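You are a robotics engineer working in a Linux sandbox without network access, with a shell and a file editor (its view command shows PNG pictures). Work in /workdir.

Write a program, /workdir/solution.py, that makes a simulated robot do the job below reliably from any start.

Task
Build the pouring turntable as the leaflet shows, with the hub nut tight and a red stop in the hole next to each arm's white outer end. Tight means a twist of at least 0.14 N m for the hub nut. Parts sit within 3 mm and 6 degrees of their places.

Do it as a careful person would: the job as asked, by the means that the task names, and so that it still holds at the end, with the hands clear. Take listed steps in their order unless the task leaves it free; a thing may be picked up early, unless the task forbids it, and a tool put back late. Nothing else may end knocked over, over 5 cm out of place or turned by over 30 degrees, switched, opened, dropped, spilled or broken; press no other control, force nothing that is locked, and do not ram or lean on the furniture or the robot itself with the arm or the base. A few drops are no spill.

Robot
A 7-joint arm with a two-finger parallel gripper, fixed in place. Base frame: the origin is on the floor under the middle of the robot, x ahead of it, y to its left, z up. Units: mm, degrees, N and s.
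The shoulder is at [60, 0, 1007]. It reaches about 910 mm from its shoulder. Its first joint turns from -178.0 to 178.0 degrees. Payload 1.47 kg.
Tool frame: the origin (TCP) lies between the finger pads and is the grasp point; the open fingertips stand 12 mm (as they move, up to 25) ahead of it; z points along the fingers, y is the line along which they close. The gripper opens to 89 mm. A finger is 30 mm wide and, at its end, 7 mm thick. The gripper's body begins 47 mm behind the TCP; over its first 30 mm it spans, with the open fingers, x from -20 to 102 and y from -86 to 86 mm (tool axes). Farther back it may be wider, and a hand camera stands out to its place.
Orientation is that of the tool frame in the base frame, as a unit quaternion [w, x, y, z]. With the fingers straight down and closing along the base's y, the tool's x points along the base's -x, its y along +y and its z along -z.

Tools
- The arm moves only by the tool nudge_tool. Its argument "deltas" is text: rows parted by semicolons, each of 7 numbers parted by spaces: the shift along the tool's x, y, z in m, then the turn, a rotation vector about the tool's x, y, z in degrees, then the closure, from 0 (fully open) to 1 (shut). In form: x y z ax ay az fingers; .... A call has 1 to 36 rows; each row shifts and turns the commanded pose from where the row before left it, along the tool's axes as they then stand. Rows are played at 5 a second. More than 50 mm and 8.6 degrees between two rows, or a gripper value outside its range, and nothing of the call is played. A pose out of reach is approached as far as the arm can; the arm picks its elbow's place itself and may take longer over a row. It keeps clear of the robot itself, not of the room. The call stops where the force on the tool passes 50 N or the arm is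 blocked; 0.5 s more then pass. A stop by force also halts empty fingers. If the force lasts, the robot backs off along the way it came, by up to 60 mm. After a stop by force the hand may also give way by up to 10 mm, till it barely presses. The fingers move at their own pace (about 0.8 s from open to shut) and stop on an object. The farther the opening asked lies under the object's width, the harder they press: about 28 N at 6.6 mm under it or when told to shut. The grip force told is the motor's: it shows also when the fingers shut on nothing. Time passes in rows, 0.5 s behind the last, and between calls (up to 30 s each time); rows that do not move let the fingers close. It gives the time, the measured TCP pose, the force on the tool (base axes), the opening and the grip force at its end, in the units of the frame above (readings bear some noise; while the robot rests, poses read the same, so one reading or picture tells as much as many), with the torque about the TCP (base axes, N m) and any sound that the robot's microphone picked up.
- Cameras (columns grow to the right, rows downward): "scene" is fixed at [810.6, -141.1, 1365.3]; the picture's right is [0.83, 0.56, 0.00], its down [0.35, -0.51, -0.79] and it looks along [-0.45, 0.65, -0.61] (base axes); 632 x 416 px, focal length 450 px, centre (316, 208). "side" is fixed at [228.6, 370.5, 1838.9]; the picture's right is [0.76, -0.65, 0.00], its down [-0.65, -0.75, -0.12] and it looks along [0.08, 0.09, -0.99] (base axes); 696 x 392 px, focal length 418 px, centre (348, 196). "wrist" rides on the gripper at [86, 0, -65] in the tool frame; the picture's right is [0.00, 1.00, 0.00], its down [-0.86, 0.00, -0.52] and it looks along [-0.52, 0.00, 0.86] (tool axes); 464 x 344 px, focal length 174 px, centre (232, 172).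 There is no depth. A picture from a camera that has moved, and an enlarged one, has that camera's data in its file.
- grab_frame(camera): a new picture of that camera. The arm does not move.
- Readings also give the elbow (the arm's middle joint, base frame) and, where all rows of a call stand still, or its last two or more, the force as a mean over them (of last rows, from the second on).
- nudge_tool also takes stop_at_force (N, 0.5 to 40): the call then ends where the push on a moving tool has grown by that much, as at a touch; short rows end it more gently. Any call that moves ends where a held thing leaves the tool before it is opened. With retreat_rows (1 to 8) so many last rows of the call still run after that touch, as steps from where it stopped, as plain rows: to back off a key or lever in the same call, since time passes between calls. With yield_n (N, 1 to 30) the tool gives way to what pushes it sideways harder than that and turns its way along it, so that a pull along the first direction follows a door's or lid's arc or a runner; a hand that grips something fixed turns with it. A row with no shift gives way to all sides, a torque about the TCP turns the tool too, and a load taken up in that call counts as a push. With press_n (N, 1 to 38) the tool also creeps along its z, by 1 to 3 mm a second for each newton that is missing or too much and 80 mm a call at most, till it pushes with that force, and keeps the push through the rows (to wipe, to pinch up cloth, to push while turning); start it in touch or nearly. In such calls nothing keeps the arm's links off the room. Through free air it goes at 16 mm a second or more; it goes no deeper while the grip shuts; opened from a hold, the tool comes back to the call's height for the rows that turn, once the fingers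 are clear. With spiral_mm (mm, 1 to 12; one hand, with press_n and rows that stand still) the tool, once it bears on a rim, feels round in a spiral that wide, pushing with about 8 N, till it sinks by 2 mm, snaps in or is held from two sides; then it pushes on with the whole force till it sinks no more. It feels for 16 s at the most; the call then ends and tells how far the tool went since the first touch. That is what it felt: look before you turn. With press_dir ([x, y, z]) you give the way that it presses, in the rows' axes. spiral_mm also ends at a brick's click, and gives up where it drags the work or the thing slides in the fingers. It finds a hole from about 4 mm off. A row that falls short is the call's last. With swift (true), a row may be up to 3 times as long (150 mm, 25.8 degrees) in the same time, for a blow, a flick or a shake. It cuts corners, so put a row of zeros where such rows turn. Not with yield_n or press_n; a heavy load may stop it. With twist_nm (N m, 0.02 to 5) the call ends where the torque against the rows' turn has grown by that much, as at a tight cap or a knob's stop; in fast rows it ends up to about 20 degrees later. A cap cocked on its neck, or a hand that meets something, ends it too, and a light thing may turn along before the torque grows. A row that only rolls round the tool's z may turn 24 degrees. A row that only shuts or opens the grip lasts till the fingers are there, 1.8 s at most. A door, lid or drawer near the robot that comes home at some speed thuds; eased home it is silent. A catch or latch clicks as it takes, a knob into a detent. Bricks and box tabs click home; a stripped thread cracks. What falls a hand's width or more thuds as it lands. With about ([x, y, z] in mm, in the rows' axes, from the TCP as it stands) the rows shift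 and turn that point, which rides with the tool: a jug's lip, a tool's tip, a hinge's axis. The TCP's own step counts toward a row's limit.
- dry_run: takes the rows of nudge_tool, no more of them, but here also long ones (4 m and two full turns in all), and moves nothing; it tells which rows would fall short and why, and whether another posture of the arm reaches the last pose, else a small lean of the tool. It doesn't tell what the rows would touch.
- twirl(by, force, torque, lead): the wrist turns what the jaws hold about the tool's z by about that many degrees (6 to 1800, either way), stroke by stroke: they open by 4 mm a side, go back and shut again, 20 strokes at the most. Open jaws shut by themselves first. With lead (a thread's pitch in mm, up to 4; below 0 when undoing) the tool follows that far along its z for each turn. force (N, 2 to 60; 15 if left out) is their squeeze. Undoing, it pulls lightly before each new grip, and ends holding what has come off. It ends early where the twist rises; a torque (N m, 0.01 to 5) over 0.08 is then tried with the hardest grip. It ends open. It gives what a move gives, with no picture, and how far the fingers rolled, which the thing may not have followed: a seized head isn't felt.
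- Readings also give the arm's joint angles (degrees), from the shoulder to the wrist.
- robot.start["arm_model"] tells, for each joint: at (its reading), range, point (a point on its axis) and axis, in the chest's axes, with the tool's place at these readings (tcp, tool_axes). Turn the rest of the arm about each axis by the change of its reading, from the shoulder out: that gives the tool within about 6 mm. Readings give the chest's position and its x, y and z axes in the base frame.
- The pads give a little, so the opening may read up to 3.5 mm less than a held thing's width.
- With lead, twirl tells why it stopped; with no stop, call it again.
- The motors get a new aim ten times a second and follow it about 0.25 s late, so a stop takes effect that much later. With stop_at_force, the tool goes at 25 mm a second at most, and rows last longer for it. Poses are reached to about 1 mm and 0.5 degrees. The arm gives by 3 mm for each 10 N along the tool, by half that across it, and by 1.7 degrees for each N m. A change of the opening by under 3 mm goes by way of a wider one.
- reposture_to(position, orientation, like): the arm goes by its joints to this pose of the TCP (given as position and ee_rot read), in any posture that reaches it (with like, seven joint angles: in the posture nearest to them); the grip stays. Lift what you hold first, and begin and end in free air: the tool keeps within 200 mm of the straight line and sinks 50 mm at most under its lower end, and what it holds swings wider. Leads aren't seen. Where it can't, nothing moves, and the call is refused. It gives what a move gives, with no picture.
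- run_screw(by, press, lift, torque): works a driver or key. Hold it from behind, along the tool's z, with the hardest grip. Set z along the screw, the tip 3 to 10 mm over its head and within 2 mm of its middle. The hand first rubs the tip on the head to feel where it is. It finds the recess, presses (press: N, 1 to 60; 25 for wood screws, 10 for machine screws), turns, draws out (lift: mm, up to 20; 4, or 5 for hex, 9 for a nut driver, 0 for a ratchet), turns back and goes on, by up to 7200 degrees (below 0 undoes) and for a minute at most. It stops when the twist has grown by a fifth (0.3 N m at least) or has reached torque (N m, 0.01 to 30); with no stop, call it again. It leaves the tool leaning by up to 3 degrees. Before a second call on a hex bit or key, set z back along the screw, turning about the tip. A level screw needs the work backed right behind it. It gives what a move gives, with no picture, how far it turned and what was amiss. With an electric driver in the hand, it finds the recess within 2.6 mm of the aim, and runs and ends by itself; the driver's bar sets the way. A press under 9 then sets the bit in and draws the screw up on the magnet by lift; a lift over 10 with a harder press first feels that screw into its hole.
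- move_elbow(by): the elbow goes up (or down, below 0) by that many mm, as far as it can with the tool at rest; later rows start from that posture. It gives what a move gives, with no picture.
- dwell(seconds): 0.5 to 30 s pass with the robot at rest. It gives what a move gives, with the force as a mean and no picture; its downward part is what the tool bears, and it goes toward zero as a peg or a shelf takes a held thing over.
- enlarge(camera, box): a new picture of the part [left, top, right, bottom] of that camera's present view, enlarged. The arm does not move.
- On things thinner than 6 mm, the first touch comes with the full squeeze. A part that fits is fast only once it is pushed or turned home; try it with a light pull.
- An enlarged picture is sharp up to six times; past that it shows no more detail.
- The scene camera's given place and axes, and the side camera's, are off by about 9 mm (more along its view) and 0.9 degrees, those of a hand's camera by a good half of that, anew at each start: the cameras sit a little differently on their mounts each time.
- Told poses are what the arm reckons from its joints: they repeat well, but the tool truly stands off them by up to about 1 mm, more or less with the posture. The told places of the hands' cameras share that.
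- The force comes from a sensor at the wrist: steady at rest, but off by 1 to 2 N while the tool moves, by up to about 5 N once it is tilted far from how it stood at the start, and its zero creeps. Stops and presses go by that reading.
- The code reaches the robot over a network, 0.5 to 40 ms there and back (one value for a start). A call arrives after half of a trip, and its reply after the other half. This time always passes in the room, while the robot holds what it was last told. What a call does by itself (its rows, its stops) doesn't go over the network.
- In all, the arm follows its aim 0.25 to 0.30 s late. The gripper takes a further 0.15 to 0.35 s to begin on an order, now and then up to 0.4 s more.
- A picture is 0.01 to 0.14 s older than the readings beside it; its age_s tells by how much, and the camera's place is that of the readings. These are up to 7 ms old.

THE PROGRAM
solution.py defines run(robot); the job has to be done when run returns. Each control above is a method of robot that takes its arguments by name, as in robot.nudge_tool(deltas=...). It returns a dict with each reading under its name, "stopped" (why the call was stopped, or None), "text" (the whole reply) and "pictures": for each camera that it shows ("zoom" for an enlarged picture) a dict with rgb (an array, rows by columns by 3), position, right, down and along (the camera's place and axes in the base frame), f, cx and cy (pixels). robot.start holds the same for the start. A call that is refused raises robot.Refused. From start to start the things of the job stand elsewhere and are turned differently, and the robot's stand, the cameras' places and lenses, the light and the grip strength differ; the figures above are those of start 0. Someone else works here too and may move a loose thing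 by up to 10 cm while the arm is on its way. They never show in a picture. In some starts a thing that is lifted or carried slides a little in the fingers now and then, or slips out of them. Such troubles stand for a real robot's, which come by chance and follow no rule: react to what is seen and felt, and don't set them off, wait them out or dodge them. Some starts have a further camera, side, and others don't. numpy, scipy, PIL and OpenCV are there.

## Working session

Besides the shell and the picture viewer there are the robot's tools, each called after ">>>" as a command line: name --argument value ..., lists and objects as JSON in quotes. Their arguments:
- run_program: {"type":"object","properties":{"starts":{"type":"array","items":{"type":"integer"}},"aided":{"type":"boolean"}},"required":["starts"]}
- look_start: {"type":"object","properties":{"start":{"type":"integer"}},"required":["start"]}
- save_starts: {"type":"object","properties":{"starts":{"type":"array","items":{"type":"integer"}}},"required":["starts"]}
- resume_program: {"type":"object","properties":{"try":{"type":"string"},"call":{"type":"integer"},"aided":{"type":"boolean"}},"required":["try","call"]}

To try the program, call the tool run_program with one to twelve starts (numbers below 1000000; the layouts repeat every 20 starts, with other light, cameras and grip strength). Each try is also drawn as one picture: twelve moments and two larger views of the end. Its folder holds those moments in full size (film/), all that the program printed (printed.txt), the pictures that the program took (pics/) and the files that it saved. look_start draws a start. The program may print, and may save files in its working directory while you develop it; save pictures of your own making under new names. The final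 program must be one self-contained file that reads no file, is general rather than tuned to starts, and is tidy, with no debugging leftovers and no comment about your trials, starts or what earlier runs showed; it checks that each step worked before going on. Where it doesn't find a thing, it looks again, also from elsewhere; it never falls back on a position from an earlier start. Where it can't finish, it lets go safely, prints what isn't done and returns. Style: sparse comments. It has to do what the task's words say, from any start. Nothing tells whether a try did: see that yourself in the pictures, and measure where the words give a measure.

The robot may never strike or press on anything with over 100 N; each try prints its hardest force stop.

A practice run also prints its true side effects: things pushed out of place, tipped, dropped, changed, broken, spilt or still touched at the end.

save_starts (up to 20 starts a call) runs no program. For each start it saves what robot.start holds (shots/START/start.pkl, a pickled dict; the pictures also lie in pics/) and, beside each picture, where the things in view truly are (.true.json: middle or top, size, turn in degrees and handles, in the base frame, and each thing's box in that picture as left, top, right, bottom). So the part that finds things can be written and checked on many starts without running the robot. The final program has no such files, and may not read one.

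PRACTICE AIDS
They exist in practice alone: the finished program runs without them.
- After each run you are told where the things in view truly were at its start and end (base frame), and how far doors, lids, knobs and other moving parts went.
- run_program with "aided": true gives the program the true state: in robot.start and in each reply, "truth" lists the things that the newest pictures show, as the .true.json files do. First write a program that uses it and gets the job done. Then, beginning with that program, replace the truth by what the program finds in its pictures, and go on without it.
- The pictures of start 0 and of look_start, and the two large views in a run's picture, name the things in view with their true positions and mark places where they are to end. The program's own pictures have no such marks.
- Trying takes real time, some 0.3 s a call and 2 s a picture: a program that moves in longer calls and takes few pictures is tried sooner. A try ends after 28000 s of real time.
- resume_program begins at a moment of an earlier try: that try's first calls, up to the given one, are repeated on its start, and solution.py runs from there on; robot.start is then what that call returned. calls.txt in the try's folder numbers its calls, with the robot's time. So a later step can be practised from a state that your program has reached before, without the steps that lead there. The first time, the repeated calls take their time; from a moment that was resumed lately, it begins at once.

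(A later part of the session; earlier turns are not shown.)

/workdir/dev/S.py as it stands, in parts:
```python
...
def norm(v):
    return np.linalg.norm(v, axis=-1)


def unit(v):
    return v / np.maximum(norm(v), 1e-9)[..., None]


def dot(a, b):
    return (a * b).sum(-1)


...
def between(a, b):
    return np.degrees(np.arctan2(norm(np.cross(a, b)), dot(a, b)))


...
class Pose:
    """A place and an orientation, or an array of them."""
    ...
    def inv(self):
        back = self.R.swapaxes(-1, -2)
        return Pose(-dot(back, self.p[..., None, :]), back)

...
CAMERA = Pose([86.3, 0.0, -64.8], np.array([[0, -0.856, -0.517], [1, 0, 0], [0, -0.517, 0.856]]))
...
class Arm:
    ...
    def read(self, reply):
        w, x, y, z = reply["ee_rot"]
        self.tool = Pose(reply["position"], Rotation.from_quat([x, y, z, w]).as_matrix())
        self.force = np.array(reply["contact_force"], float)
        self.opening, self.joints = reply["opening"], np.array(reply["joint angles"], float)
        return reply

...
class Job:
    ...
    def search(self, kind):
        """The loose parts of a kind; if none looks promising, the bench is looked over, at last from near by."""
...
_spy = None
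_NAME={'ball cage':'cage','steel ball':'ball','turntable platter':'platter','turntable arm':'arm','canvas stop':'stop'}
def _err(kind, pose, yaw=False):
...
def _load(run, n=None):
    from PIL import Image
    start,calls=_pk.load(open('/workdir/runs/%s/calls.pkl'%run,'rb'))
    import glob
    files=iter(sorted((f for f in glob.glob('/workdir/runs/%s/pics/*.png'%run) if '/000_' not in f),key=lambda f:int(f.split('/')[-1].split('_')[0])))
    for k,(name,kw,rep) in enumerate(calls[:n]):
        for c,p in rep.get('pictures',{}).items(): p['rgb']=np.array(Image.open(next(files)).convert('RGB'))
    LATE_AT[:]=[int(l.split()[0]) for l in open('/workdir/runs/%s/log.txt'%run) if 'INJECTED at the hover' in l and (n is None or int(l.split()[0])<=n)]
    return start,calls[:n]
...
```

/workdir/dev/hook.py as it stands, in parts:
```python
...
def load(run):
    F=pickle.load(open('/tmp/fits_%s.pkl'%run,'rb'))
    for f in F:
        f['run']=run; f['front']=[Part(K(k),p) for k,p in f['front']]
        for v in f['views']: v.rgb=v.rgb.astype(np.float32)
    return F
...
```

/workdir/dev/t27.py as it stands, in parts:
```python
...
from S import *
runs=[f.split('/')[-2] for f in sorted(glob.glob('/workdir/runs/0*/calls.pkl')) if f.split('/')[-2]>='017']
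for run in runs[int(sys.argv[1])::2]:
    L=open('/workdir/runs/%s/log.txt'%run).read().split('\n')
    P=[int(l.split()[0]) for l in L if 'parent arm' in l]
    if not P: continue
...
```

```bash
cd /workdir/dev; cat > t30.py <<'E'
import pickle,glob,re,numpy as np
from S import *
rows=[]
for f in sorted(glob.glob('/workdir/runs/0*/calls.pkl')):
    run=f.split('/')[-2]
    if run<'019': continue
    L=open(f.replace('calls.pkl','log.txt')).read().split('\n'); start,calls=pickle.load(open(f,'rb'))
    P=lambda r:Pose(r['position'],Rotation.from_quat(np.roll(r['ee_rot'],-1)).as_matrix())
    first=True
    for i,l in enumerate(L):
        if 'plan stop' in l: first=True
        if ' lower ' in l and 'parent arm' in L[i-1] and first:
            first=False
            n=int(L[i-1].split()[0]); T=calls[n-1][2].get('truth')
            if not T: continue
            hov=P([r for _,_,r in calls[:n] if 'ee_rot' in r][-1]); pre=P(calls[n][2])
            st=min((t for t in T if t['name']=='canvas stop'),key=lambda t:norm(hov.p-t['centre']))
            a=min((t for t in T if t['name']=='turntable arm'),key=lambda t:norm(np.subtract(st['centre'],t['centre'])))
            pl=[t for t in T if t['name']=='turntable platter']
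            if not pl: continue
            d=unit((np.array(a['centre'])-pl[0]['centre'])*[1,1,0]); hole=a['centre']+40*d
            err=((pre@hov.inv)(np.array(st['centre']))-hole)*[1,1,0]
            sh=np.array([float(v) for v in re.search(r'\[(.*?)\]',L[i-2])[1].split()])
            mid=hov.inv(np.array(st['centre'])); sight=unit(mid-CAMERA.p); k=dot(sh,sight); w=hov.R@sight*[1,1,0]
            rows.append((run,n,between(hov.axis,-Z),k,norm(w),dot(err,unit(w)),dot(err,np.cross(Z,unit(w))),norm(sh),'MISS' in L[i+1],float(L[i-2].split()[4])))
R=np.array([r[2:] for r in rows],float)
print(len(R),'along err mean/sd',R[:,3].mean(),R[:,3].std(),'across',R[:,4].mean(),R[:,4].std(),'k mean/sd',R[:,1].mean(),R[:,1].std())
ok=R[:,5]<2.5; x=(R[:,1]*R[:,2])[ok]; print('regress',np.polyfit(x,R[ok,3],1),np.corrcoef(x,R[ok,3])[0,1])
np.set_printoptions(precision=2)
for lo,hi in((0,12),(12,35),(35,90)):
    s=ok&(R[:,0]>=lo)&(R[:,0]<hi); x=(R[:,1]*R[:,2])[s]; print(lo,hi,s.sum(),'err',R[s,3].mean().round(2),R[s,3].std().round(2),'x',x.mean().round(2),x.std().round(2),np.polyfit(x,R[s,3],1),np.corrcoef(x,R[s,3])[0,1].round(2))
for r in rows:
    if r[8] or np.hypot(r[5],r[6])>1.7: print(r[0],r[1],np.array(r[2:],float))
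E
python t30.py
```

```text
183 along err mean/sd -0.22565602298723425 0.9545493828732036 across -0.13361900709425895 0.8072852478710679 k mean/sd 0.4319008229293354 1.1591928432757443
regress [ 0.9 -0.4] 0.6833977738392937
0 12 140 err -0.23 0.85 x 0.17 0.67 [ 0.9  -0.38] 0.7
12 35 22 err -0.18 0.75 x 0.25 0.78 [ 0.65 -0.34] 0.69
35 90 12 err 0.7 1.38 x 0.82 0.76 [0.85 0.  ] 0.47
019_start22 372 [10.55  0.5   0.78  0.78  1.67  0.5   0.    0.9 ]
023_start46 580 [ 0.34 -1.8   0.69 -1.74 -0.9   2.14  0.    0.81]
024_start33 428 [ 0.26 -0.78  0.7  -1.45  1.07  0.92  0.    0.87]
024_start37 530 [ 0.36  2.39  0.74 -1.82 -0.56  2.56  0.    0.77]
025_start38 526 [40.07  0.57  1.    1.65  0.66  0.63  0.    0.85]
025_start38 563 [40.06  1.56  1.    1.67  0.39  1.66  1.    0.77]
025_start38 617 [39.93  1.14  1.    1.06  0.09  1.6   1.    0.57]
026_start31 572 [40.06  0.35  1.    1.95 -0.31  0.41  0.    0.58]
026_start34 474 [30.18  0.09  0.31 -1.48 -6.33  0.36  1.    0.75]
026_start34 538 [10.06 -1.5   0.55 -1.87  0.14  1.57  0.    0.74]
026_start38 591 [ 0.32 -2.2   0.69 -1.89 -0.77  2.2   0.    0.81]
026_start40 570 [ 0.26 -1.43  0.7  -1.65 -1.01  1.81  0.    0.86]
026_start40 651 [41.26 -0.57  1.   -3.58  0.03  0.77  0.    0.43]
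027_start61 359 [ 0.11 -0.43  0.7  -1.73  0.5   0.71  0.    0.87]
027_start65 367 [ 9.75  2.45  0.84 -2.14 -0.78  2.6   0.    0.89]
027_start70 329 [ 0.57  0.42  0.67 -0.59 -2.5   0.45  0.    0.68]
027_start74 327 [30.17 -0.44  0.31 -1.34  1.15  0.51  0.    0.65]
027_start74 389 [ 0.49 -1.64  0.69 -1.74 -0.43  1.7   0.    0.87]
028_start67 442 [ 0.11 -1.92  0.69 -2.54  0.94  1.97  0.    0.8 ]
028_start71 308 [ 0.11  0.35  0.71  0.41 -1.8   0.51  0.    0.86]
028_start72 377 [19.9   4.09  0.36 -2.38  0.02  4.14  0.    0.67]
028_start75 401 [ 9.85  0.87  0.52 -1.15  1.29  1.12  0.    0.5 ]
028_start78 321 [ 0.16 -1.84  0.7  -2.14  0.27  1.86  0.    0.83]
028_start78 422 [29.79  2.13  0.97  1.41 -0.4   2.2   1.    0.94]
028_start79 330 [0.26 1.6  0.69 1.89 0.09 1.8  0.   0.69]
028_start80 342 [10.09  3.64  0.62 -2.5   0.11  3.69  0.    0.7 ]
028_start87 393 [ 0.11  2.12  0.71  1.66 -0.94  2.28  0.    0.87]
```

```bash
cd /workdir/dev; ls; wc -l p*.py; cat mk.sh; cat strip.py
```

```text
S.py
S013.py
S014.py
S015.py
S016.py
S017.py
S019.py
S023.py
S024.py
S025.py
S026.py
S027.py
S028.py
Snew.py
cal.pkl
cal0.py
cl.py
crop.py
e1.py
e2.py
e3.py
e4.py
ed.py
ev.py
ev.sh
geo.py
geo2.py
hook.py
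hook2.py
j.sh
judge.py
lg.sh
lib0.py
mk.sh
off.py
p0_head.py
p1_arm.py
p2_view.py
p3_fit.py
p4_parts.py
p5_scene.py
p6_job.py
prep.py
replay.py
scans
show.py
spy.py
strip.py
t.py
t10.py
t11.py
t12.py
t13.py
t14.py
t15.py
t16.py
t17.py
t18.py
t19.py
t2.py
t20.py
t21.py
t22.py
t23.py
t24.py
t25.py
t26.py
t27.py
t28.py
t29.py
t3.py
t30.py
t4.py
t5.py
t6.py
t7.py
t8.py
t9.py
tl.py
tr.py
trk.py
vis0.py
  106 p0_head.py
  183 p1_arm.py
  109 p2_view.py
  147 p3_fit.py
  354 p4_parts.py
  447 p5_scene.py
  556 p6_job.py
   11 prep.py
 1913 total
#!/bin/sh
cd /workdir/dev; cat p[0-9]_*.py spy.py > S.py; cp S.py ../solution.py
"""Builds the clean solution: p*.py without note(...) lines."""
import glob,re,sys,ast
src=''.join(open(f).read() for f in sorted(glob.glob('/workdir/dev/p[0-9]_*.py')))
out=[l for l in src.split('\n') if not re.match(r'\s*(if .*: )?note\(',l)]
txt='\n'.join(out).rstrip('\n')+'\n'
assert 'note(' not in txt and '_err' not in txt
ast.parse(txt)
open(sys.argv[1] if len(sys.argv)>1 else '/workdir/solution.py','w').write(txt)
print(len(out),'lines; longest',max(map(len,out)))
```

```bash
cd /workdir/dev; cat p0_head.py p1_arm.py
```

```text
"""Builds the pouring turntable, guided by the wrist camera. Units: mm, degrees, N."""
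from contextlib import suppress
from functools import cached_property
from itertools import product

import cv2
import numpy as np
from scipy.ndimage import gaussian_filter1d
from scipy.spatial import cKDTree
from scipy.spatial.transform import Rotation

X, Y, Z = np.eye(3)


class Trouble(Exception):
    """A step did not work out."""


def norm(v):
    return np.linalg.norm(v, axis=-1)


def unit(v):
    return v / np.maximum(norm(v), 1e-9)[..., None]


def dot(a, b):
    return (a * b).sum(-1)


def rot(degrees):
    return cv2.Rodrigues(np.radians(np.asarray(degrees, float)))[0]


def rotvec(R):
    return Rotation.from_matrix(R).as_rotvec(degrees=True)


def heading(v):
    return np.degrees(np.arctan2(v[..., 1], v[..., 0]))


def level(yaw):
    return rot(yaw * Z)[:, 0]


def wrap(angle, period=360):
    return (angle + period / 2) % period - period / 2


def between(a, b):
    return np.degrees(np.arctan2(norm(np.cross(a, b)), dot(a, b)))


def swing(a, b):
    """The shortest turn that takes direction a to b."""
    axis = np.cross(a, b)
    if norm(axis) < 1e-9:
        axis = np.cross(a, X if abs(a[0]) < 0.9 else Y)
    return rot(unit(axis) * between(a, b))


class Pose:
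    """A place and an orientation, or an array of them."""

    def __init__(self, p, R=np.eye(3)):
        self.p, self.R = np.array(p, float), R

    @staticmethod
    def stack(poses):
        return Pose([pose.p for pose in poses], np.array([pose.R for pose in poses]))

    def __getitem__(self, index):
        return Pose(self.p[index], self.R[index])

    def __matmul__(self, other):
        return Pose(self.p + dot(self.R, other.p[..., None, :]), self.R @ other.R)

    def __call__(self, points):
        return points @ self.R.swapaxes(-1, -2) + (self.p if self.p.ndim == 1 else self.p[..., None, :])

    def __add__(self, shift):
        return Pose(self.p + shift, self.R)

    @property
    def inv(self):
        back = self.R.swapaxes(-1, -2)
        return Pose(-dot(back, self.p[..., None, :]), back)

    @property
    def flat(self):
        return Pose(self.p.reshape(-1, 3), self.R.reshape(-1, 3, 3))

    @property
    def axis(self):
        return self.R[..., 2]


def turned_about(point, R):
    return Pose(point - R @ point, R)


def alike(a, b, distance, angle):
    return norm(a.p - b.p) < distance and norm(rotvec(a.R.T @ b.R)) < angle


# ---------------------------------------------------------------- the arm

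SHOULDER = np.array([60.0, 0.0, 1007.0])
UPPER_ARM, FOREARM, FOREARM_BEND, WRIST_SIDE, WRIST_BACK = 297.7, 351.2, 12.75, 76.0, 247.0
STRETCH = 641.0
MAX_OPENING = 89.0
SHORT = "out of reach"
CAMERA = Pose([86.3, 0.0, -64.8], np.array([[0, -0.856, -0.517], [1, 0, 0], [0, -0.517, 0.856]]))


def bearing(p):
    return heading(p - SHOULDER)


def tool_turn(yaw, tilt=0.0):
    """Fingers down with the camera towards yaw, then tilted to point that way."""
    return rot(yaw * Z) @ rot(-tilt * Y) @ np.diag([1.0, -1.0, -1.0])


def fingertip(opening):
    return np.sqrt(55 ** 2 - (opening / 2 - 9) ** 2) - 30.0


def hand_boxes(opening):
    """The hand as boxes (low corner, high corner) in the tool frame, with y mirrored."""
    w, tip = opening / 2, fingertip(opening)
    return np.array([
        [[-15.5, w, tip - 11], [15.5, w + 7, tip]],
        [[-15.5, w, tip - 38], [15.5, w + 13, tip - 11]],
        [[-19, max(0, w - 10), -47], [19, w + 18, tip - 38]],
        [[-8, w, -47], [8, w + 32, tip - 44]],
        [[-8, w, -80], [8, w + 52, tip - 58]],
        [[-30, 0, -100], [30, 54, -47]],
        [[-58, 0, -125], [-30, 20, -82]],
        [[73, 0, -104], [113, 22, -67]],
        [[-40, 0, -290], [75, 54, -100]]])


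def corners(low, high):
    """The corners of a box of the hand and of its mirror image."""
    return np.array(list(product(*zip([low[0], -high[1], low[2]], high))))


def posture(tool):
    """Shoulder-to-wrist distance and the last three joint angles, with the elbow up."""
    z, back = tool.axis, tool.p - WRIST_BACK * tool.axis - SHOULDER
    fore = unit(back)
    for _ in range(5):
        side = unit(fore - dot(fore, z)[..., None] * z)
        wrist = back - WRIST_SIDE * side
        reach, out = norm(wrist), unit(wrist * [1, 1, 0])
        bend = np.arccos(np.clip((FOREARM ** 2 + reach ** 2 - UPPER_ARM ** 2) / (2 * FOREARM * reach), -1, 1))
        pitch = (np.arcsin(wrist[..., 2] / reach) - bend - np.radians(FOREARM_BEND))[..., None]
        fore = np.cos(pitch) * out + np.sin(pitch) * Z
    under = np.sin(pitch) * out - np.cos(pitch) * Z
    roll = np.degrees(np.arctan2(dot(z, np.cross(fore, under)), dot(z, under)))
    return reach, roll, between(fore, z), -heading((side[..., None] * tool.R).sum(-2))


def strain(tool):
    """0 for an easy pose, 1 and more for one that the arm should not be asked for."""
    reach, roll, bend, twist = posture(tool)
    return np.max([0 * reach, (reach - STRETCH + 20) / 20, (abs(roll) - 60) / 45, (30 - bend) / 15,
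                   (bend - 120) / 35, (abs(twist) - 120) / 50], 0)


def pulled_in(tool):
    for _ in range(4):
        excess = posture(tool)[0] - STRETCH
        if excess > 0:
            tool = tool + -(excess + 0.5) * level(bearing(tool.p))
    return tool


def raised(tool, height):
    return tool + max(0, height - tool.p[2]) * Z


def line(start, goal, step=45.0):
    turn = rotvec(start.R.T @ goal.R)
    n = int(max(norm(goal.p - start.p) / step, norm(turn) / 8)) + 1
    return [Pose(start.p + (goal.p - start.p) * t, start.R @ rot(turn * t)) for t in np.arange(1, n + 1) / n]


class Arm:
    """Moves the tool; every move is reckoned from the measured pose."""

    def __init__(self, robot):
        self.robot, self.closure = robot, 0.0
        self.read(robot.start)

    def read(self, reply):
        w, x, y, z = reply["ee_rot"]
        self.tool = Pose(reply["position"], Rotation.from_quat([x, y, z, w]).as_matrix())
        self.force = np.array(reply["contact_force"], float)
        self.opening, self.joints = reply["opening"], np.array(reply["joint angles"], float)
        return reply

    def play(self, poses, rest=0, **options):
        """Plays one row for each pose and tells why that was cut short, if it was."""
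        poses = [self.tool, *poses]
        poses += poses[-1:] * rest
        steps = [a.inv @ b for a, b in zip(poses, poses[1:])]
        rows = [" ".join("%.6f" % v for v in (*step.p / 1000, *rotvec(step.R), self.closure)) for step in steps]
        for k in range(0, len(rows), 36):
            reply = self.read(self.robot.nudge_tool(deltas=";".join(rows[k:k + 36]), **options))
            if reply["stopped"] or SHORT in reply["text"]:
                return reply["stopped"] or SHORT
        return None

    def move(self, goal, step=45.0, rest=1, **options):
        return self.play(line(self.tool, goal, step), rest, **options)

    def sweep(self, goal, bend, step):
        """Rows along a bent line to goal that turn the hand the way its last joint allows."""
        def parts(pose):
            yaw = heading((swing(pose.axis, -Z) @ pose.R)[:, 0])
            return rotvec(tool_turn(yaw).T @ pose.R), wrap(yaw - bearing(pose.p))

        start = self.tool
        (lean0, yaw0), (lean1, yaw1) = parts(start), parts(goal)
        yaw0 = wrap(yaw0 + self.joints[6]) - self.joints[6]
        twist = posture(goal)[3]
        yaw1 = wrap(yaw1 + twist) - twist

        def pose_at(t):
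            p = start.p + (goal.p - start.p) * t
            return Pose(p, tool_turn(bearing(p) + yaw0 + (yaw1 - yaw0) * t) @ rot(lean0 + (lean1 - lean0) * t))

        turn = np.hypot(bearing(goal.p) - bearing(start.p) + yaw1 - yaw0, norm(lean1 - lean0))
        n = int(max(norm(goal.p - start.p) / step, turn / 7)) + 1
        way = [start, *(pulled_in(bend(pose_at(t))) for t in np.linspace(0, 1, n + 1)), goal]
        return [pose for a, b in zip(way, way[1:]) if not alike(a, b, 0.01, 0.01) for pose in line(a, b, step + 9)]

    def motion(self, joints):
        """How the tool is moved by taking the joints from their first readings to these."""
        model, motion = self.robot.start["arm_model"], Pose(0 * Z)
        for point, axis, turn in zip(model["point"], model["axis"], joints - model["at"]):
            motion = motion @ turned_about(np.add(point, self.robot.start["chest position"]), rot(turn * np.array(axis)))
        return motion

    def unwind(self):
        """Rises, and leads the joints back to an easy posture."""
        self.move(pulled_in(raised(self.tool, SHOULDER[2] - 40)))
        easy = np.array([bearing(self.tool.p), -15, 0, 120, 0, 45, 0])
        for _ in range(12):
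            turns = easy - self.joints
            turns[4:] *= abs(turns[1:4:2]).max() < 40
            if abs(turns[4:]).max() < 15 and abs(turns).max() < 40:
                break
            turns = turns.clip(-45, 45)
            first = self.motion(self.joints).inv @ self.tool
            way = [self.motion(self.joints + turns * t) @ first for t in np.linspace(0, 1, 10)]
            self.play([pose for a, b in zip(way, way[1:]) for pose in line(a, b)], rest=1)
            self.read(self.robot.move_elbow(by=200))
            note("UNWIND", self.joints, self.tool.p)

    def keep_posture(self):
        """Brings the elbow back up and the wrist back round; astray, they cost the arm its reach."""
        if abs(self.joints[2]) > 15:
            self.read(self.robot.move_elbow(by=200))
        if abs(self.joints[[0, 2, 4]]).max() > 125 or self.joints[5] < 0:
            self.unwind()

    def travel(self, goal, bend, step):
        """Goes to goal on the way that bend makes of the straight one."""
        for _ in range(3):
            self.keep_posture()
            stopped = self.play(self.sweep(goal, bend, step), rest=2)
            if not stopped and not alike(self.tool, goal, 2.5, 1.2):
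                stopped = self.move(goal, rest=2)
            if stopped != SHORT:
                break
        return stopped

    def set_opening(self, opening):
        self.closure = float(np.clip(1 - opening / MAX_OPENING, 0, 1))

    def grip(self, opening):
        self.set_opening(opening)
        self.play([], rest=2)
```

```bash
cd /workdir/dev; cat p2_view.py p3_fit.py
```

```text
# ---------------------------------------------------------------- pictures

class Camera:
    """The wrist camera, with what has been learnt of its mount and colour cast."""

    def __init__(self, robot, arm):
        self.robot, self.arm = robot, arm
        self.mount, self.gain = Pose([0, 0, 0]), np.ones(3, np.float32)
        first = robot.start["pictures"]["wrist"]
        self.f, self.size = first["f"], np.array(first["rgb"].shape[1::-1], float)

    def take(self, target=None, radius=0.0):
        """A picture; with a target, enlarged to so many mm round it."""
        if target is None:
            return View(self, self.robot.grab_frame(camera="wrist")["pictures"]["wrist"])
        q = (self.arm.tool @ CAMERA @ self.mount).inv(target)
        q[2] = max(q[2], 1.0)
        half = self.size / 2 * np.clip(2 * self.f * radius * norm(q) / q[2] ** 2 / self.size[1], 1 / 6, 1)
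        mid = np.clip(self.size / 2 + self.f * q[:2] / q[2], half, self.size - half)
        box = [int(round(v)) for v in (*(mid - half), *(mid + half))]
        return View(self, self.robot.enlarge(camera="wrist", box=box)["pictures"]["zoom"])


class View:
    def __init__(self, camera, picture):
        self.camera, self.opening, self.reading = camera, camera.arm.opening, camera.arm.tool
        self.rgb = picture["rgb"].astype(np.float32)
        u, _, vt = np.linalg.svd(np.column_stack([picture[k] for k in ("right", "down", "along")]))
        self.told = Pose(picture["position"], u @ vt)
        self.tool = self.told @ CAMERA.inv
        self.f, self.centre = picture["f"], np.array([picture["cx"], picture["cy"]]) - 0.5

    @property
    def pose(self):
        return self.told @ self.camera.mount

    def pixels(self, points):
        q = self.pose.inv(points)
        return self.centre + self.f * q[..., :2] / np.maximum(q[..., 2:], 1.0)

    def at_height(self, points, z):
        """Where the lines of sight through points meet the height z."""
        eye = self.pose.p
        return eye + (points - eye) * (z - eye[2]) / (points[..., 2:] - eye[2])

    def margin(self, uv):
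        return np.minimum(uv, np.array(self.rgb.shape[1::-1]) - 1 - uv).min(-1)

    def sample(self, uv):
        uv = uv.astype(np.float32)
        return cv2.remap(self.rgb, uv[..., 0], uv[..., 1], cv2.INTER_LINEAR,
                         borderMode=cv2.BORDER_REPLICATE) * self.camera.gain

    def command(self, tool):
        """What to ask of the arm so that the tool, as this picture reckons it, comes to a pose."""
        return Pose(self.reading.p + tool.p - self.tool.p, tool.R @ self.tool.R.T @ self.reading.R)

    def shows(self, points, front=()):
        """Which points lie in the picture, and neither behind a finger nor behind a part in front."""
        eye, ends, uv = self.tool.inv(self.pose.p), self.tool.inv(points), self.pixels(points)
        seen = self.margin(uv) > 3
        for part in front:
            hull = cv2.convexHull(self.pixels(part.body).astype(np.float32))[:, 0]
            side = unit(np.roll(hull, -1, 0) - hull)
            seen &= ((uv[:, None] - hull) * side[:, ::-1] * [1, -1]).sum(2).max(1) > 4
        for side in ([1, 1, 1], [1, -1, 1]):
            for low, high in hand_boxes(self.opening)[:6]:
                t = (np.array([low - [1, 0.3, 1], high + 1])[:, None] - eye * side) / ((ends - eye) * side + 1e-9)
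                seen &= t.min(0).max(1) > np.minimum(t.max(0).min(1), 1)
        return seen


def grid(frame, low, high, cell):
    """Points in the xy plane of a frame; x grows along the rows."""
    y, x = np.mgrid[low[1]:high[1]:cell, low[0]:high[0]:cell]
    return frame(np.stack([x, y, 0 * x], -1))


def colours_at(views, points):
    """Colours on a grid, blended from pictures that were taken from one place, and where they are known."""
    colours, weights = 0, 1e-6
    for view in views:
        uv = view.pixels(points)
        weight = view.margin(uv).clip(0, 30)[..., None] * view.f ** 3 / 1e6
        colours, weights = colours + weight * view.sample(uv), weights + weight
    return (colours / weights).astype(np.float32), weights[..., 0] > 0.01


def hue_mask(colours, hue, spread, pale, deep):
    h, s, v = np.moveaxis(cv2.cvtColor(colours, cv2.COLOR_RGB2HSV), -1, 0)
    return (np.clip(2 - abs(wrap(h - hue)) / spread * 1.3, 0, 1) * np.clip(np.minimum(s - pale, deep - s) / 0.08, 0, 1)
            * (v > 18)).astype(np.float32)


def ring_mean(image, inner, outer, cell):
    n = int(outer / cell)
    r = np.hypot(*np.mgrid[-n:n + 1, -n:n + 1]) * cell
    kernel = ((r >= inner) & (r <= outer)).astype(np.float32)
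    return cv2.filter2D(image, -1, kernel / kernel.sum())


def peaks(score, least, apart, most):
    score, found = score.astype(np.float32), []
    while score.max() > least and len(found) < most:
        found.append(np.unravel_index(score.argmax(), score.shape))
        cv2.circle(score, (int(found[-1][1]), int(found[-1][0])), int(apart), -9, -1)
    return found


# ---------------------------------------------------------------- outlines and their fit
# An outline is rows of (point, tangent, tone). The tone is the colour step that is expected from
# the tangent's right to its left; zeros take any edge.

BLUR = 0.3  # pixels by which a whole outline may seem too wide
ANY, BRIGHT = np.zeros(3), unit(np.ones(3))
RED, YELLOW = unit(np.array([2.0, -1, -1])), unit(np.array([1.0, 0.3, -1.3]))


def circle(centre, radius, n, tone=ANY):
    a = np.arange(n) * 2 * np.pi / n
    out = np.column_stack([np.cos(a), np.sin(a), 0 * a])
    return np.hstack([centre + radius * out, np.cross(Z, out), np.tile(tone, (n, 1))])


def segment(a, b, n, tone=ANY):
    a, b = np.array(a, float), np.array(b, float)
    t = (np.arange(n)[:, None] + 0.5) / n
    return np.hstack([a + t * (b - a), np.tile([*unit(b - a), *tone], (n, 1))])


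def moved(outline, pose):
    return np.hstack([pose(outline[:, :3]), outline[:, 3:6] @ pose.R.T, outline[:, 6:]])


def silhouette(profile, eye, tone):
    """The outer contour of a turned body; profile is (radius, z) from bottom to top."""
    radii, heights = np.array(profile, float).T
    corners = np.array([(0, heights[0]), *profile, (0, heights[-1])], float)
    normals = unit(np.diff(corners, axis=0)[:, ::-1] * [1, -1])
    rows = []
    for k, (r, z) in enumerate(profile):
        ring = circle(z * Z, r, int(min(12 + 4 * r, 120)), tone)
        out, sight = np.cross(ring[:, 3:6], Z), eye - ring[:, :3]
        below, above = (((n[0] * out + n[1] * Z) * sight).sum(1) > 0 for n in normals[k:k + 2])
        ring[below, 3:6] *= -1
        rows.append(ring[below != above])
        nr, nz = normals[k + 1]
        cos = (r - nz * (eye[2] - z) / nr) / (np.hypot(*eye[:2]) + 1e-6) if nr > 0.1 else 2
        if abs(cos) < 1:
            for sign in (1, -1):
                out = level(heading(eye) + sign * np.degrees(np.arccos(cos)))
                a, b = (c[0] * out + c[1] * Z for c in corners[k + 1:k + 3][::sign])
                rows.append(segment(a, b, int(norm(np.cross(b - a, unit(eye - a))) / 1.2) + 1, tone))
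    rows = np.vstack(rows)
    if len(profile) < 3:
        return rows
    ray = rows[:, None, :3] + np.arange(-36, 37, 1.5)[:, None] * unit(eye - rows[:, :3])[:, None]
    body = np.interp(ray[..., 2], heights + 1e-3 * np.arange(len(radii)), radii, left=0, right=0)
    return rows[(np.hypot(ray[..., 0], ray[..., 1]) > body - 0.2).all(1)]


def box_edges(low, high, eye, tone):
    """The edges of a box that face the eye; tone is that of its outer contour."""
    ends, rows = np.array([low, high], float), []
    for k in range(3):
        i, j = (k + 1) % 3, (k + 2) % 3
        for m, n in np.ndindex(2, 2):
            a, b = ends.copy()
            a[i], a[j] = b[i], b[j] = ends[m, i], ends[n, j]
            faces = [(eye[i] - a[i]) * (m - 0.5) > 0, (eye[j] - a[j]) * (n - 0.5) > 0]
            if np.cross(b - a, ends.mean(0) - a) @ (eye - a) < 0:
                a, b = b, a
            if any(faces):
                rows.append(segment(a, b, int(norm(b - a) / 3), ANY if all(faces) else tone))
    return np.vstack(rows)


def edge_steps(view, outline, span):
    """The strength of the edge across each outline point, at offsets of up to span pixels."""
    uv = view.pixels(outline[:, :3])
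    along = unit(view.pixels(outline[:, :3] + 0.1 * outline[:, 3:6]) - uv)
    across = along[:, ::-1] * [1, -1]
    offsets = np.arange(-round(span) - 2, round(span) + 2.1, 0.5)
    strip = uv[:, None] + offsets[:, None] * across[:, None]
    colours = sum(view.sample(strip + k * along[:, None]) for k in (-1.5, 0, 1.5)) / 3
    step = 2 * gaussian_filter1d(colours, 1.5, axis=1, order=1)
    tone = outline[:, None, 6:]
    return uv, across, offsets, np.where(tone.any(2), (step * tone).sum(2), np.linalg.norm(step, axis=2))


def edge_score(kind, pose, view):
    outline = moved(kind.outline(pose.inv(view.pose.p))[::2], pose)
    return (edge_steps(view, outline, 2)[3].max(1).clip(0, 8) * view.shows(outline[:, :3])).sum()


def best_turn(kind, pose, views, turns):
    """The pose, turned about its axis so that its outline lies on the strongest edges."""
    poses = (pose @ Pose(0 * Z, rot(turn * Z)) for turn in turns)
    return max(poses, key=lambda pose: sum(edge_score(kind, pose, view) for view in views))


def find_edges(view, outline, span):
    """For each outline point the nearby edge: its pixel, its normal and a weight."""
    uv, across, offsets, step = edge_steps(view, outline, span)
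    peak = (step >= np.roll(step, 1, 1)) & (step >= np.roll(step, -1, 1)) & (abs(offsets) <= span)
    k = np.argmax(peak * np.sqrt(step.clip(0)) * np.exp(-0.5 * (offsets / span) ** 2), 1).clip(1, len(offsets) - 2)
    a, b, c = (step[np.arange(len(k)), k + d] for d in (-1, 0, 1))
    offset = offsets[k] + (0.25 * (a - c) / np.minimum(a - 2 * b + c, -1e-6)).clip(-0.5, 0.5)
    weight = peak[np.arange(len(k)), k] * np.clip((b - 1.2) / 3, 0, 1)
    return uv + offset[:, None] * across, across, weight


def solve(misfit, x, weight, scale, slack):
    """Robust least squares with a Gaussian prior; edge errors count as partly shared."""
    r, stiffness = misfit(x), 1 / np.square(slack)
    J = np.column_stack([(misfit(x + d) - r) / 0.01 for d in 0.01 * np.eye(len(x))])
    step = np.zeros(len(x))
    for _ in range(5):
        w = weight / (1 + ((r + J @ step) / scale) ** 2)
        w *= 300 / max(w.sum(), 30) / max(1.0, scale)
        step = -np.linalg.solve((J.T * w) @ J + np.diag(stiffness), (J.T * w) @ r + stiffness * x)
    return x + step


def fit(kind, guess, views, slack, axes=np.eye(3), spans=(4, 2.5, 1.5, 0.8, 0.5), front=()):
    """The pose near guess that matches the pictures, and the share of the outline that does.

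    slack is how far the guess may be off, along and then about the axes; parts in front hide it."""
    pivot = guess(kind.middle)

    def pose_at(x):
        R = rot(axes @ x[3:6]) @ guess.R
        return Pose(pivot + axes @ x[:3] - R @ kind.middle, R)

    x, share = np.zeros(7), 0.0
    for span in spans:
        pose, found = pose_at(x), []
        for view in views:
            outline = kind.outline(pose.inv(view.pose.p))
            outline = outline[view.shows(pose(outline[:, :3]), front)]
            pixels = max(2.0, span * view.f / max(norm(view.pose.p - pivot), 50))
            if len(outline) > 8:
                found.append((view, outline[:, :3], *find_edges(view, moved(outline, pose), pixels)))
        if not found:
            return guess, 0.0

        def misfit(x):
            at = pose_at(x)
            return np.concatenate([((v.pixels(at(p)) - uv) * n).sum(1) for v, p, uv, n, _ in found]) + x[6]

        weight = np.concatenate([f[-1] for f in found])
        x = solve(misfit, x, weight, pixels / 4, (*slack, BLUR))
        share = float((weight * (abs(misfit(x)) < max(0.7, pixels / 2.5))).sum() / max(len(weight), 40))
    return pose_at(x), share
```

```bash
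cd /workdir/dev; cat p4_parts.py
```

```text
# ---------------------------------------------------------------- the parts
# A part's origin is the middle of its underside. Heights on the spindle count from the base's plate.

PLATE_RADIUS, PLATE_HEIGHT, SPINDLE_TOP = 84.0, 20.0, 60.0
BOARD_LOW, BOARD_HIGH, BOARD_THICKNESS = np.array([-439.5, -189.7]), np.array([439.5, 149.8]), 11.0
CELL, RELEASE = 1.5, 7.0
PROPPED = [0 * Z] + [tilt * level(a + tilt) for tilt in (15, 32) for a in range(0, 360, 45)]


def turned(profile, gap=3.5):
    """Points on a turned body whose profile is (radius, z) from bottom to top."""
    corners, rings = np.array([*profile, (0, profile[-1][1])], float), []
    for a, b in zip(corners, corners[1:]):
        for r, z in np.linspace(a, b, int(norm(b - a) / gap) + 1, endpoint=False):
            rings.append(circle(z * Z, r, int(2 * np.pi * r / gap) + 3)[:, :3])
    return np.vstack(rings)


def block(low, high, gap=3.5, top=True):
    """Points on the sides and the top of a box."""
    axes = [np.linspace(a, b, int((b - a) / gap) + 2) for a, b in zip(low, high)]
    points = np.stack(np.meshgrid(*axes), -1).reshape(-1, 3)
    return points[(points == high)[:, :2 + top].any(1) | (points == low)[:, :2].any(1)]


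class Kind:
    """How a part looks, how the pads may lie on its patch (x, z), and how it goes home."""
    turns, least_score, least_share, slack = (0,), 0.5, 0.45, (6, 6, 0.05, 1, 1, 5)
    tilts, shifts, depths = (0, 10, 20, 30, 40), (0, -5, -10), (0, 1.5, 3, 4.5, 6, 7.5, 9, 12)
    sides, leans, bite = (0,), (0,), 2
    rolls = seat_rolls = range(0, 360, 10)
    round, rests, props, rises, drop, sink, touch = False, [0 * Y], (), (0,), 0.0, 2.0, 3

    def mask(self, colours):
        return hue_mask(colours, *self.hue)

    def scores(self, colours, hidden):
        """How well the part, at each of its turns, matches a view from above."""
        mask, n = np.where(hidden, 0.35, self.mask(colours)), int(self.radius / CELL) + 6
        y, x = np.mgrid[-n:n + 1, -n:n + 1] * CELL
        if mask.max() < 0.5:
            return 0 * mask[None]
        scores = []
        for turn in self.turns:
            inside = self.covers(*np.moveaxis(np.stack([x, y, x], -1) @ rot(turn * Z), -1, 0)[:2]).astype(np.uint8)
            near, far = (cv2.dilate(inside, np.ones((3, 3), np.uint8), iterations=k) for k in (2, 4))
            kernel = inside / inside.sum() - 0.7 * (far - near) / (far - near).sum()
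            scores.append(cv2.filter2D(mask, -1, kernel))
        return np.array(scores)

    def covers(self, x, y):
        return np.hypot(x, y) < self.radius

    def guesses(self, pose, views):
        return [pose]

    @cached_property
    def grip(self):
        return np.mean(self.patch, 0)[1] * Z

    def fingertips(self, tilt, shift, depth, side):
        return Pose(self.grip, tool_turn(side, tilt)) @ Pose([-shift, 0, depth])

    @cached_property
    def holds(self):
        """Poses of the tool on the part, before any roll, and their costs."""
        choices = np.array(list(product(self.tilts, self.shifts, self.depths, self.sides)))
        tips = Pose.stack([self.fingertips(*choice) for choice in choices])
        q = tips.inv(np.array([(x, 0, z) for x, z in self.patch]))
        cover = (np.minimum(15 - abs(q[..., 0]), -q[..., 2]) / self.bite).clip(0, 1).sum(1)
        cover /= cover.max()
        costs = 2.5 * (1 - cover) ** 2 + 0.006 * abs(choices[:, 1])
        return tips[cover > 0.25] @ Pose(-fingertip(self.width) * Z), costs[cover > 0.25]

    def turned_by(self, rolls):
        return Pose.stack([turned_about(self.grip, rot(roll * Z) @ rot(-lean * Y)) for roll in rolls for lean in self.leans])


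class Base(Kind):
    name, middle = "base", 0 * Z
    body = turned([(92, -PLATE_HEIGHT), (92, 0), (6, 0), (6, 50), (4, 50), (4, SPINDLE_TOP)], 4.5)

    def outline(self, eye):
        return circle(0 * Z, PLATE_RADIUS, 120, BRIGHT)


class Cage(Kind):
    name, count, hue, turns = "cage", 1, (186, 25, 0.25, 2), range(0, 60, 5)
    radius, seen_at, middle, width, entry, touch = 82, 8, 11 * Z, 32, 60, 9
    rings, props = [68 * level(a) for a in range(0, 360, 60)], PROPPED
    patch = [(0, z) for z in np.arange(6, 16.1, 1)]
    body = np.vstack([turned([(16, 0), (16, 16)])] + [turned([(13.4, 0), (13.4, 11)]) + c for c in rings]
                     + [block((16, -4, 5), (55, 4, 5.5)) @ rot(a * Z) for a in range(0, 360, 60)])

    def covers(self, x, y):
        a = np.radians(wrap(np.degrees(np.arctan2(y, x)), 60))
        x, y = np.hypot(x, y) * [np.cos(a), np.sin(a)]
        return (np.hypot(x, y) < 16) | ((abs(y) < 4) & (x < 56)) | (abs(np.hypot(x - 68, y) - 11.5) < 3)

    def outline(self, eye):
        rows = [circle(16 * Z, 6.4, 30, -BRIGHT), circle(16 * Z, 16, 40)]
        for c in self.rings:
            rows += [moved(silhouette([(13.4, 0), (13.4, 11)], eye - c, -RED)[::2], Pose(c)), circle(c + 11 * Z, 10.1, 20)]
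        return np.vstack(rows)


class Ball(Kind):
    name, count, least_share, round = "ball", 6, 0.4, True
    radius, seen_at, middle, width, entry, drop, sink = 9.5, 9.5, 9.5 * Z, 19, 6, 8.0, 0.0
    tilts, shifts, leans, bite, rises = (0,), (0, -4, 4, -7, 7, -9, 9), range(-24, 25, 8), 7, (0, 3, 6)
    patch = [(0, 9.5)]
    slack = (4, 4, 0.05, 0.01, 0.01, 0.01)
    body = turned([(9.5 * np.sin(a), 9.5 - 9.5 * np.cos(a)) for a in np.linspace(0.1, 3, 9)])

    def scores(self, colours, hidden):
        """A ball is grey, with a glint that outshines it all round."""
        sharp, soft = (cv2.GaussianBlur(np.log(colours.mean(2) + 15), (0, 0), blur) for blur in (0.7, 1.1))
        rim = np.max([np.roll(soft, np.round(3 * level(a)[:2]).astype(int), (0, 1)) for a in range(0, 360, 30)], 0)
        tinted = ring_mean(hue_mask(colours, 0, 999, 0.2, 2), 0, 7, CELL)
        return (0.12 + 2 * (sharp - rim) - tinted)[None] * ~hidden

    def guesses(self, pose, views):
        return [pose] + [pose + 4 * level(a) for a in range(0, 360, 60)]

    def outline(self, eye):
        sight = eye - self.middle
        sine = self.radius / norm(sight)
        rim = circle(self.radius * sine * Z, self.radius * np.sqrt(1 - sine ** 2), 48)
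        return moved(rim, Pose(self.middle, swing(Z, unit(sight))))

    def in_ring(self, centre, views):
        """A ball in one of the cage's rings hides the far side of that ring."""
        rim = np.vstack([circle(centre + z * Z, r, 72)[:, :3] for r, z in ((12.4, 11), (11.6, 11), (10.8, 11), (10.1, 9.5))])
        ball, teal = centre + self.middle - rim, []
        for view in views:
            sight = unit(view.pose.p - rim)
            behind = rim[(norm(np.cross(sight, ball)) < 8.6) & (dot(sight, ball) > 0) & view.shows(rim)]
            if len(behind):
                teal += list(CAGE.mask(view.sample(view.pixels(behind)[None]))[0])
        if not teal or 0.2 < np.mean(teal) < 0.8: note("  ring", len(teal), float(np.mean(teal or [9])))
        return len(teal) > 3 and bool(np.mean(teal) < 0.45)


class Platter(Kind):
    name, count, hue = "platter", 1, (39, 9, 0.18, 0.6)
    radius, seen_at, middle, width, entry, touch = 95, 6, 8 * Z, 32, 41, 9
    seat_rolls, props = range(0, 360, 90), PROPPED
    pins = [r * level(a) for a in range(0, 360, 90) for r in (44, 74)]
    patch = [(0, z) for z in np.arange(10, 30.1, 2)]
    body = np.vstack([turned([(95, 0), (95, 8)], 6), turned([(16, 8), (16, 30)])]
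                     + [turned([(3, 8), (3, 19)]) + c for c in pins])

    def outline(self, eye):
        pins = [moved(silhouette([(3, 8), (3, 17.5)], eye - c, -unit(YELLOW + BRIGHT)), Pose(c)) for c in self.pins]
        return np.vstack([silhouette([(95, 0), (95, 8)], eye, YELLOW), circle(30 * Z, 6.35, 30, -BRIGHT),
                          circle(30 * Z, 16, 40), *pins])

    def guesses(self, pose, views):
        pose = fit(self, pose, views, (6, 6, 0.05, 0.1, 0.1, 0.01), spans=(6, 3, 1.5))[0]
        turns = np.arange(0, 90, 1.0)
        posts = np.array([[rot(turn * Z) @ (c + z * Z) for c in self.pins for z in (10, 14, 18)] for turn in turns])
        wood = sum(self.mask(view.sample(view.pixels(pose(posts)))).mean(1) for view in views)
        dark = sum(np.log(view.sample(view.pixels(pose(posts))) + 10).mean((1, 2)) for view in views)
        return [pose @ Pose([0, 0, 0], rot(turns[gaussian_filter1d(wood + dark, 1, mode="wrap").argmin()] * Z))]


class Turned(Kind):
    """A round part, which may stand, lean or lie."""
    round, tilts, shifts = True, range(-180, 180, 10), (0, -5, 5, -10, 10)

    def tilted(self, pose, view, tilt, step):
        """Poses with this tilt that rest on the same ground as pose, and are seen at the same place."""
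        rise = -((self.body - self.middle) @ rot(tilt * Y)[2]).min()
        middle = view.at_height(pose(self.seen_at * Z), pose.p[2] + rise)
        turns = (rot(yaw * Z) @ rot(tilt * Y) for yaw in range(0, 360 if tilt % 180 else 1, step))
        return [Pose(middle - R @ self.middle, R) for R in turns]


class Nut(Turned):
    name, count, hue, least_score, least_share = "hub nut", 1, (42, 14, 0.42, 2), 0.35, 0.5
    rests = [0 * Y, 90 * Y]
    radius, seen_at, middle, width, entry, drop = 14.5, 15, 11.3 * Z, 30, 4, 6.5
    profile = [(9, 0), (9, 5.3), (14.5, 5.3), (14.5, 17.3)]
    patch = [(0, z) for z in np.arange(5.3, 17.4, 1)]
    slack = (6, 6, 5, 15, 15, 15)
    body = turned([(9, 0), (9, 5), (15, 5.3), (15, 17.3)])

    def mask(self, colours):
        glare = hue_mask(colours, 56, 12, 0.2, 2) * (colours[..., 1] > 215)
        return np.maximum(super().mask(colours), glare)

    def outline(self, eye):
        rows = [silhouette(self.profile, eye, YELLOW)]
        for radius, z in (self.profile[-1], self.profile[0]):
            if (eye[2] - z) * np.sign(z - 1) > 0.15 * norm(eye):
                rows += [circle(z * Z, radius, 50), circle(z * Z, 4.2, 40)]
        return np.vstack(rows)

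    def guesses(self, pose, views):
        return [guess for tilt in (0, 35, 65, 90, 180) for guess in self.tilted(pose, views[0], tilt, 20)]


class Beam(Kind):
    """One of the turntable's arms; x points to its white end."""
    name, count, hue, turns = "arm", 4, (21, 9, 0.24, 0.66), range(0, 180, 6)
    sides, rolls, seat_rolls, depths = (0, 180), (0,), (0,), (0, 1.5, 3, 4.5, 6)
    tilts, shifts = (*range(-32, 33, 8), -44, 44, -56, 56), (0, -10, 10, -25, 25, -35, 40, 55, 70)
    radius, seen_at, middle, width, entry, sink, touch = 54, 10, 7 * Z, 24, 11, 1.0, 4
    holes = [(-39, 3.3), (-9, 3.3), (17, 4.3), (40, 4.3)]
    patch = [(x, z) for x in np.arange(-50, 51, 4) for z in (1, 4, 7, 10, 13)]
    grip = np.array([-18.0, 0, 7])
    slack, props = (6, 6, 4, 3, 5, 5), list(product((0, 45, 90, -45), (0, 20, -20), (0,)))
    flip = turned_about(middle, rot(180 * X))
    body = block((-52, -12, 0), (52, 12, 14))

    def fingertips(self, tilt, shift, depth, side):
        """They stay above the arm's underside, as it may lie on another."""
        return Pose(self.grip + [shift, 0, 15 * abs(np.sin(np.radians(tilt))) - depth], tool_turn(side, tilt))

    def covers(self, x, y):
        return (abs(x) < 49) & (abs(y) < 12)

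    def outline(self, eye):
        if eye[2] < 7:
            return moved(self.outline(self.flip(eye)), self.flip)
        rows, side = [box_edges((-52, -12, 0), (52, 12, 14), eye, ANY)], np.copysign(1, eye[1])
        if eye[2] > 14 + 0.25 * norm(eye):
            rows += [segment((46.5, 12, 14), (46.5, -12, 14), 16, BRIGHT)]
            rows += [circle(np.array([x, 0, 14]), r, 20, -BRIGHT) for x, r in self.holes]
        if abs(eye[1]) > 12 + 0.5 * norm(eye):
            rows += [segment((46.5, 12 * side, 7 - 7 * side), (46.5, 12 * side, 7 + 7 * side), 10, BRIGHT)]
        return np.vstack(rows)

    def guesses(self, pose, views):
        return [pose @ Pose([3, 0, 0]), pose @ Pose([-3, 0, 0], rot(180 * Z))]


class Edgewise(Beam):
    """An arm on its narrow side. It is set down aslant, and so falls flat."""
    width, grip, rests = 14, 13 * Z, [45 * X, -45 * X]
    shifts, depths = range(-50, 51, 10), Kind.depths
    patch = [(x, z) for x in np.arange(-50, 51, 4) for z in (6, 9, 12, 15, 18)]

    @cached_property
    def holds(self):
        tools, costs = Beam.holds.func(self)
        sides = Pose.stack([turned_about(self.middle, rot(turn * X)) for turn in (90, -90)])
        return (sides[:, None] @ tools).flat, np.tile(costs, 2)


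class Stop(Turned):
    name, count, hue, rests = "stop", 4, (1, 11, 0.45, 2), [90 * Y, 0 * Y]
    radius, seen_at, middle, width, entry, drop, sink = 8, 18, 23 * Z, 16, 10, 2.0, 0.0
    profile = [(2.5, 0), (4, 2.5), (4, 12), (8, 12), (8, 32.5), (6.5, 34)]
    patch = [(0, z) for z in np.arange(12, 32.1, 2)]
    slack = (4, 4, 4, 12, 12, 12)
    body = turned(profile, 2.5)

    def outline(self, eye):
        rows = [silhouette(self.profile, eye, RED)]
        if eye[2] > 60:
            rows += [circle(34 * Z, 6.5, 20)]
        if eye[2] < -0.8 * norm(eye):
            rows += [circle(0 * Z, 2.5, 8), circle(12 * Z, 4, 12)]
        return np.vstack(rows)

    def guesses(self, pose, views):
        """For each likely tilt, the poses that cover the most red."""
        pin, head = turned([(2, 1), (2, 10)], 2.5), turned([(6.5, 13), (6.5, 33)], 4.5)
        best = []
        for tilt in (0, 50, 90, 180)[:2 + len(views)]:
            poses = self.tilted(pose, views[0], tilt, 15)
            red = sum(self.mask(view.sample(view.pixels(np.array([p(points) for p in poses])))).mean(1)
                      for view in views for points in (pin, head, head))
            best += [poses[k] for k in np.argsort(-red)[:2]]
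        return best


class Holder(Kind):
    name, count, hue, turns, least_score = "holder", 4, (37, 9, 0.18, 0.55), range(0, 90, 15), 0.65
    radius, seen_at, middle = 19, 12, 7 * Z
    slack = (6, 6, 0.5, 0.1, 0.1, 5)
    body = block((-13, -13, 0), (13, 13, 14))

    def covers(self, x, y):
        return (np.maximum(abs(x), abs(y)) < 13) & (np.hypot(x, y) > 8)

    def outline(self, eye):
        return box_edges((-13, -13, 0), (13, 13, 14), eye, YELLOW)


CAGE, BALL, PLATTER, NUT, BEAM, STOP, HOLDER = KINDS = Cage(), Ball(), Platter(), Nut(), Beam(), Stop(), Holder()


class Part:
    def __init__(self, kind, pose, share=1.0):
        if kind.round:
            pose = Pose(pose.p, swing(Z, pose.axis) @ rot(heading(pose.axis) * Z))
        if kind is BEAM and pose.axis[2] < 0:
            pose = pose @ kind.flip
        self.kind, self.pose, self.share = kind, pose, share

    @property
    def middle(self):
        return self.pose(self.kind.middle)

    @property
    def body(self):
        return self.pose(self.kind.body)


class Seat(Part):
    """Where a part belongs on its parent; the root is the cage or the platter that it turns with."""
    share = 1.0

    def __init__(self, kind, parent, offset):
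        self.kind, self.parent, self.offset, self.filled = kind, parent, offset, False
        self.root = parent.root if parent and parent.parent else self

    @property
    def pose(self):
        return self.parent.pose @ self.offset if self.parent else self.offset

    @property
    def goal(self):
        """Where the part is let go."""
        return self.pose + self.kind.drop * Z


class Deck(Platter):
    """The platter with the arms that are on it."""

    def __init__(self, arms):
        self.arms = arms

    def outline(self, eye):
        rows = super().outline(eye)
        for arm in self.arms:
            rows = rows[~BEAM.covers(*arm.inv(rows[:, :3]).T[:2]) & (norm(rows[:, :2]) > 20)]
        return np.vstack([rows] + [moved(BEAM.outline(arm.inv(eye)), arm) for arm in self.arms])


class Board(Kind):
    """The board under the base; its frame has the origin below the spindle and y towards the leaflet."""
    middle = 0 * Z

    def outline(self, eye):
        edges = box_edges((*BOARD_LOW, -BOARD_THICKNESS), (*BOARD_HIGH, 0), eye, -BRIGHT)
        return edges[edges[:, 6:].any(1)][::2]


BOARD, BASE, EDGEWISE = Board(), Base(), Edgewise()
```

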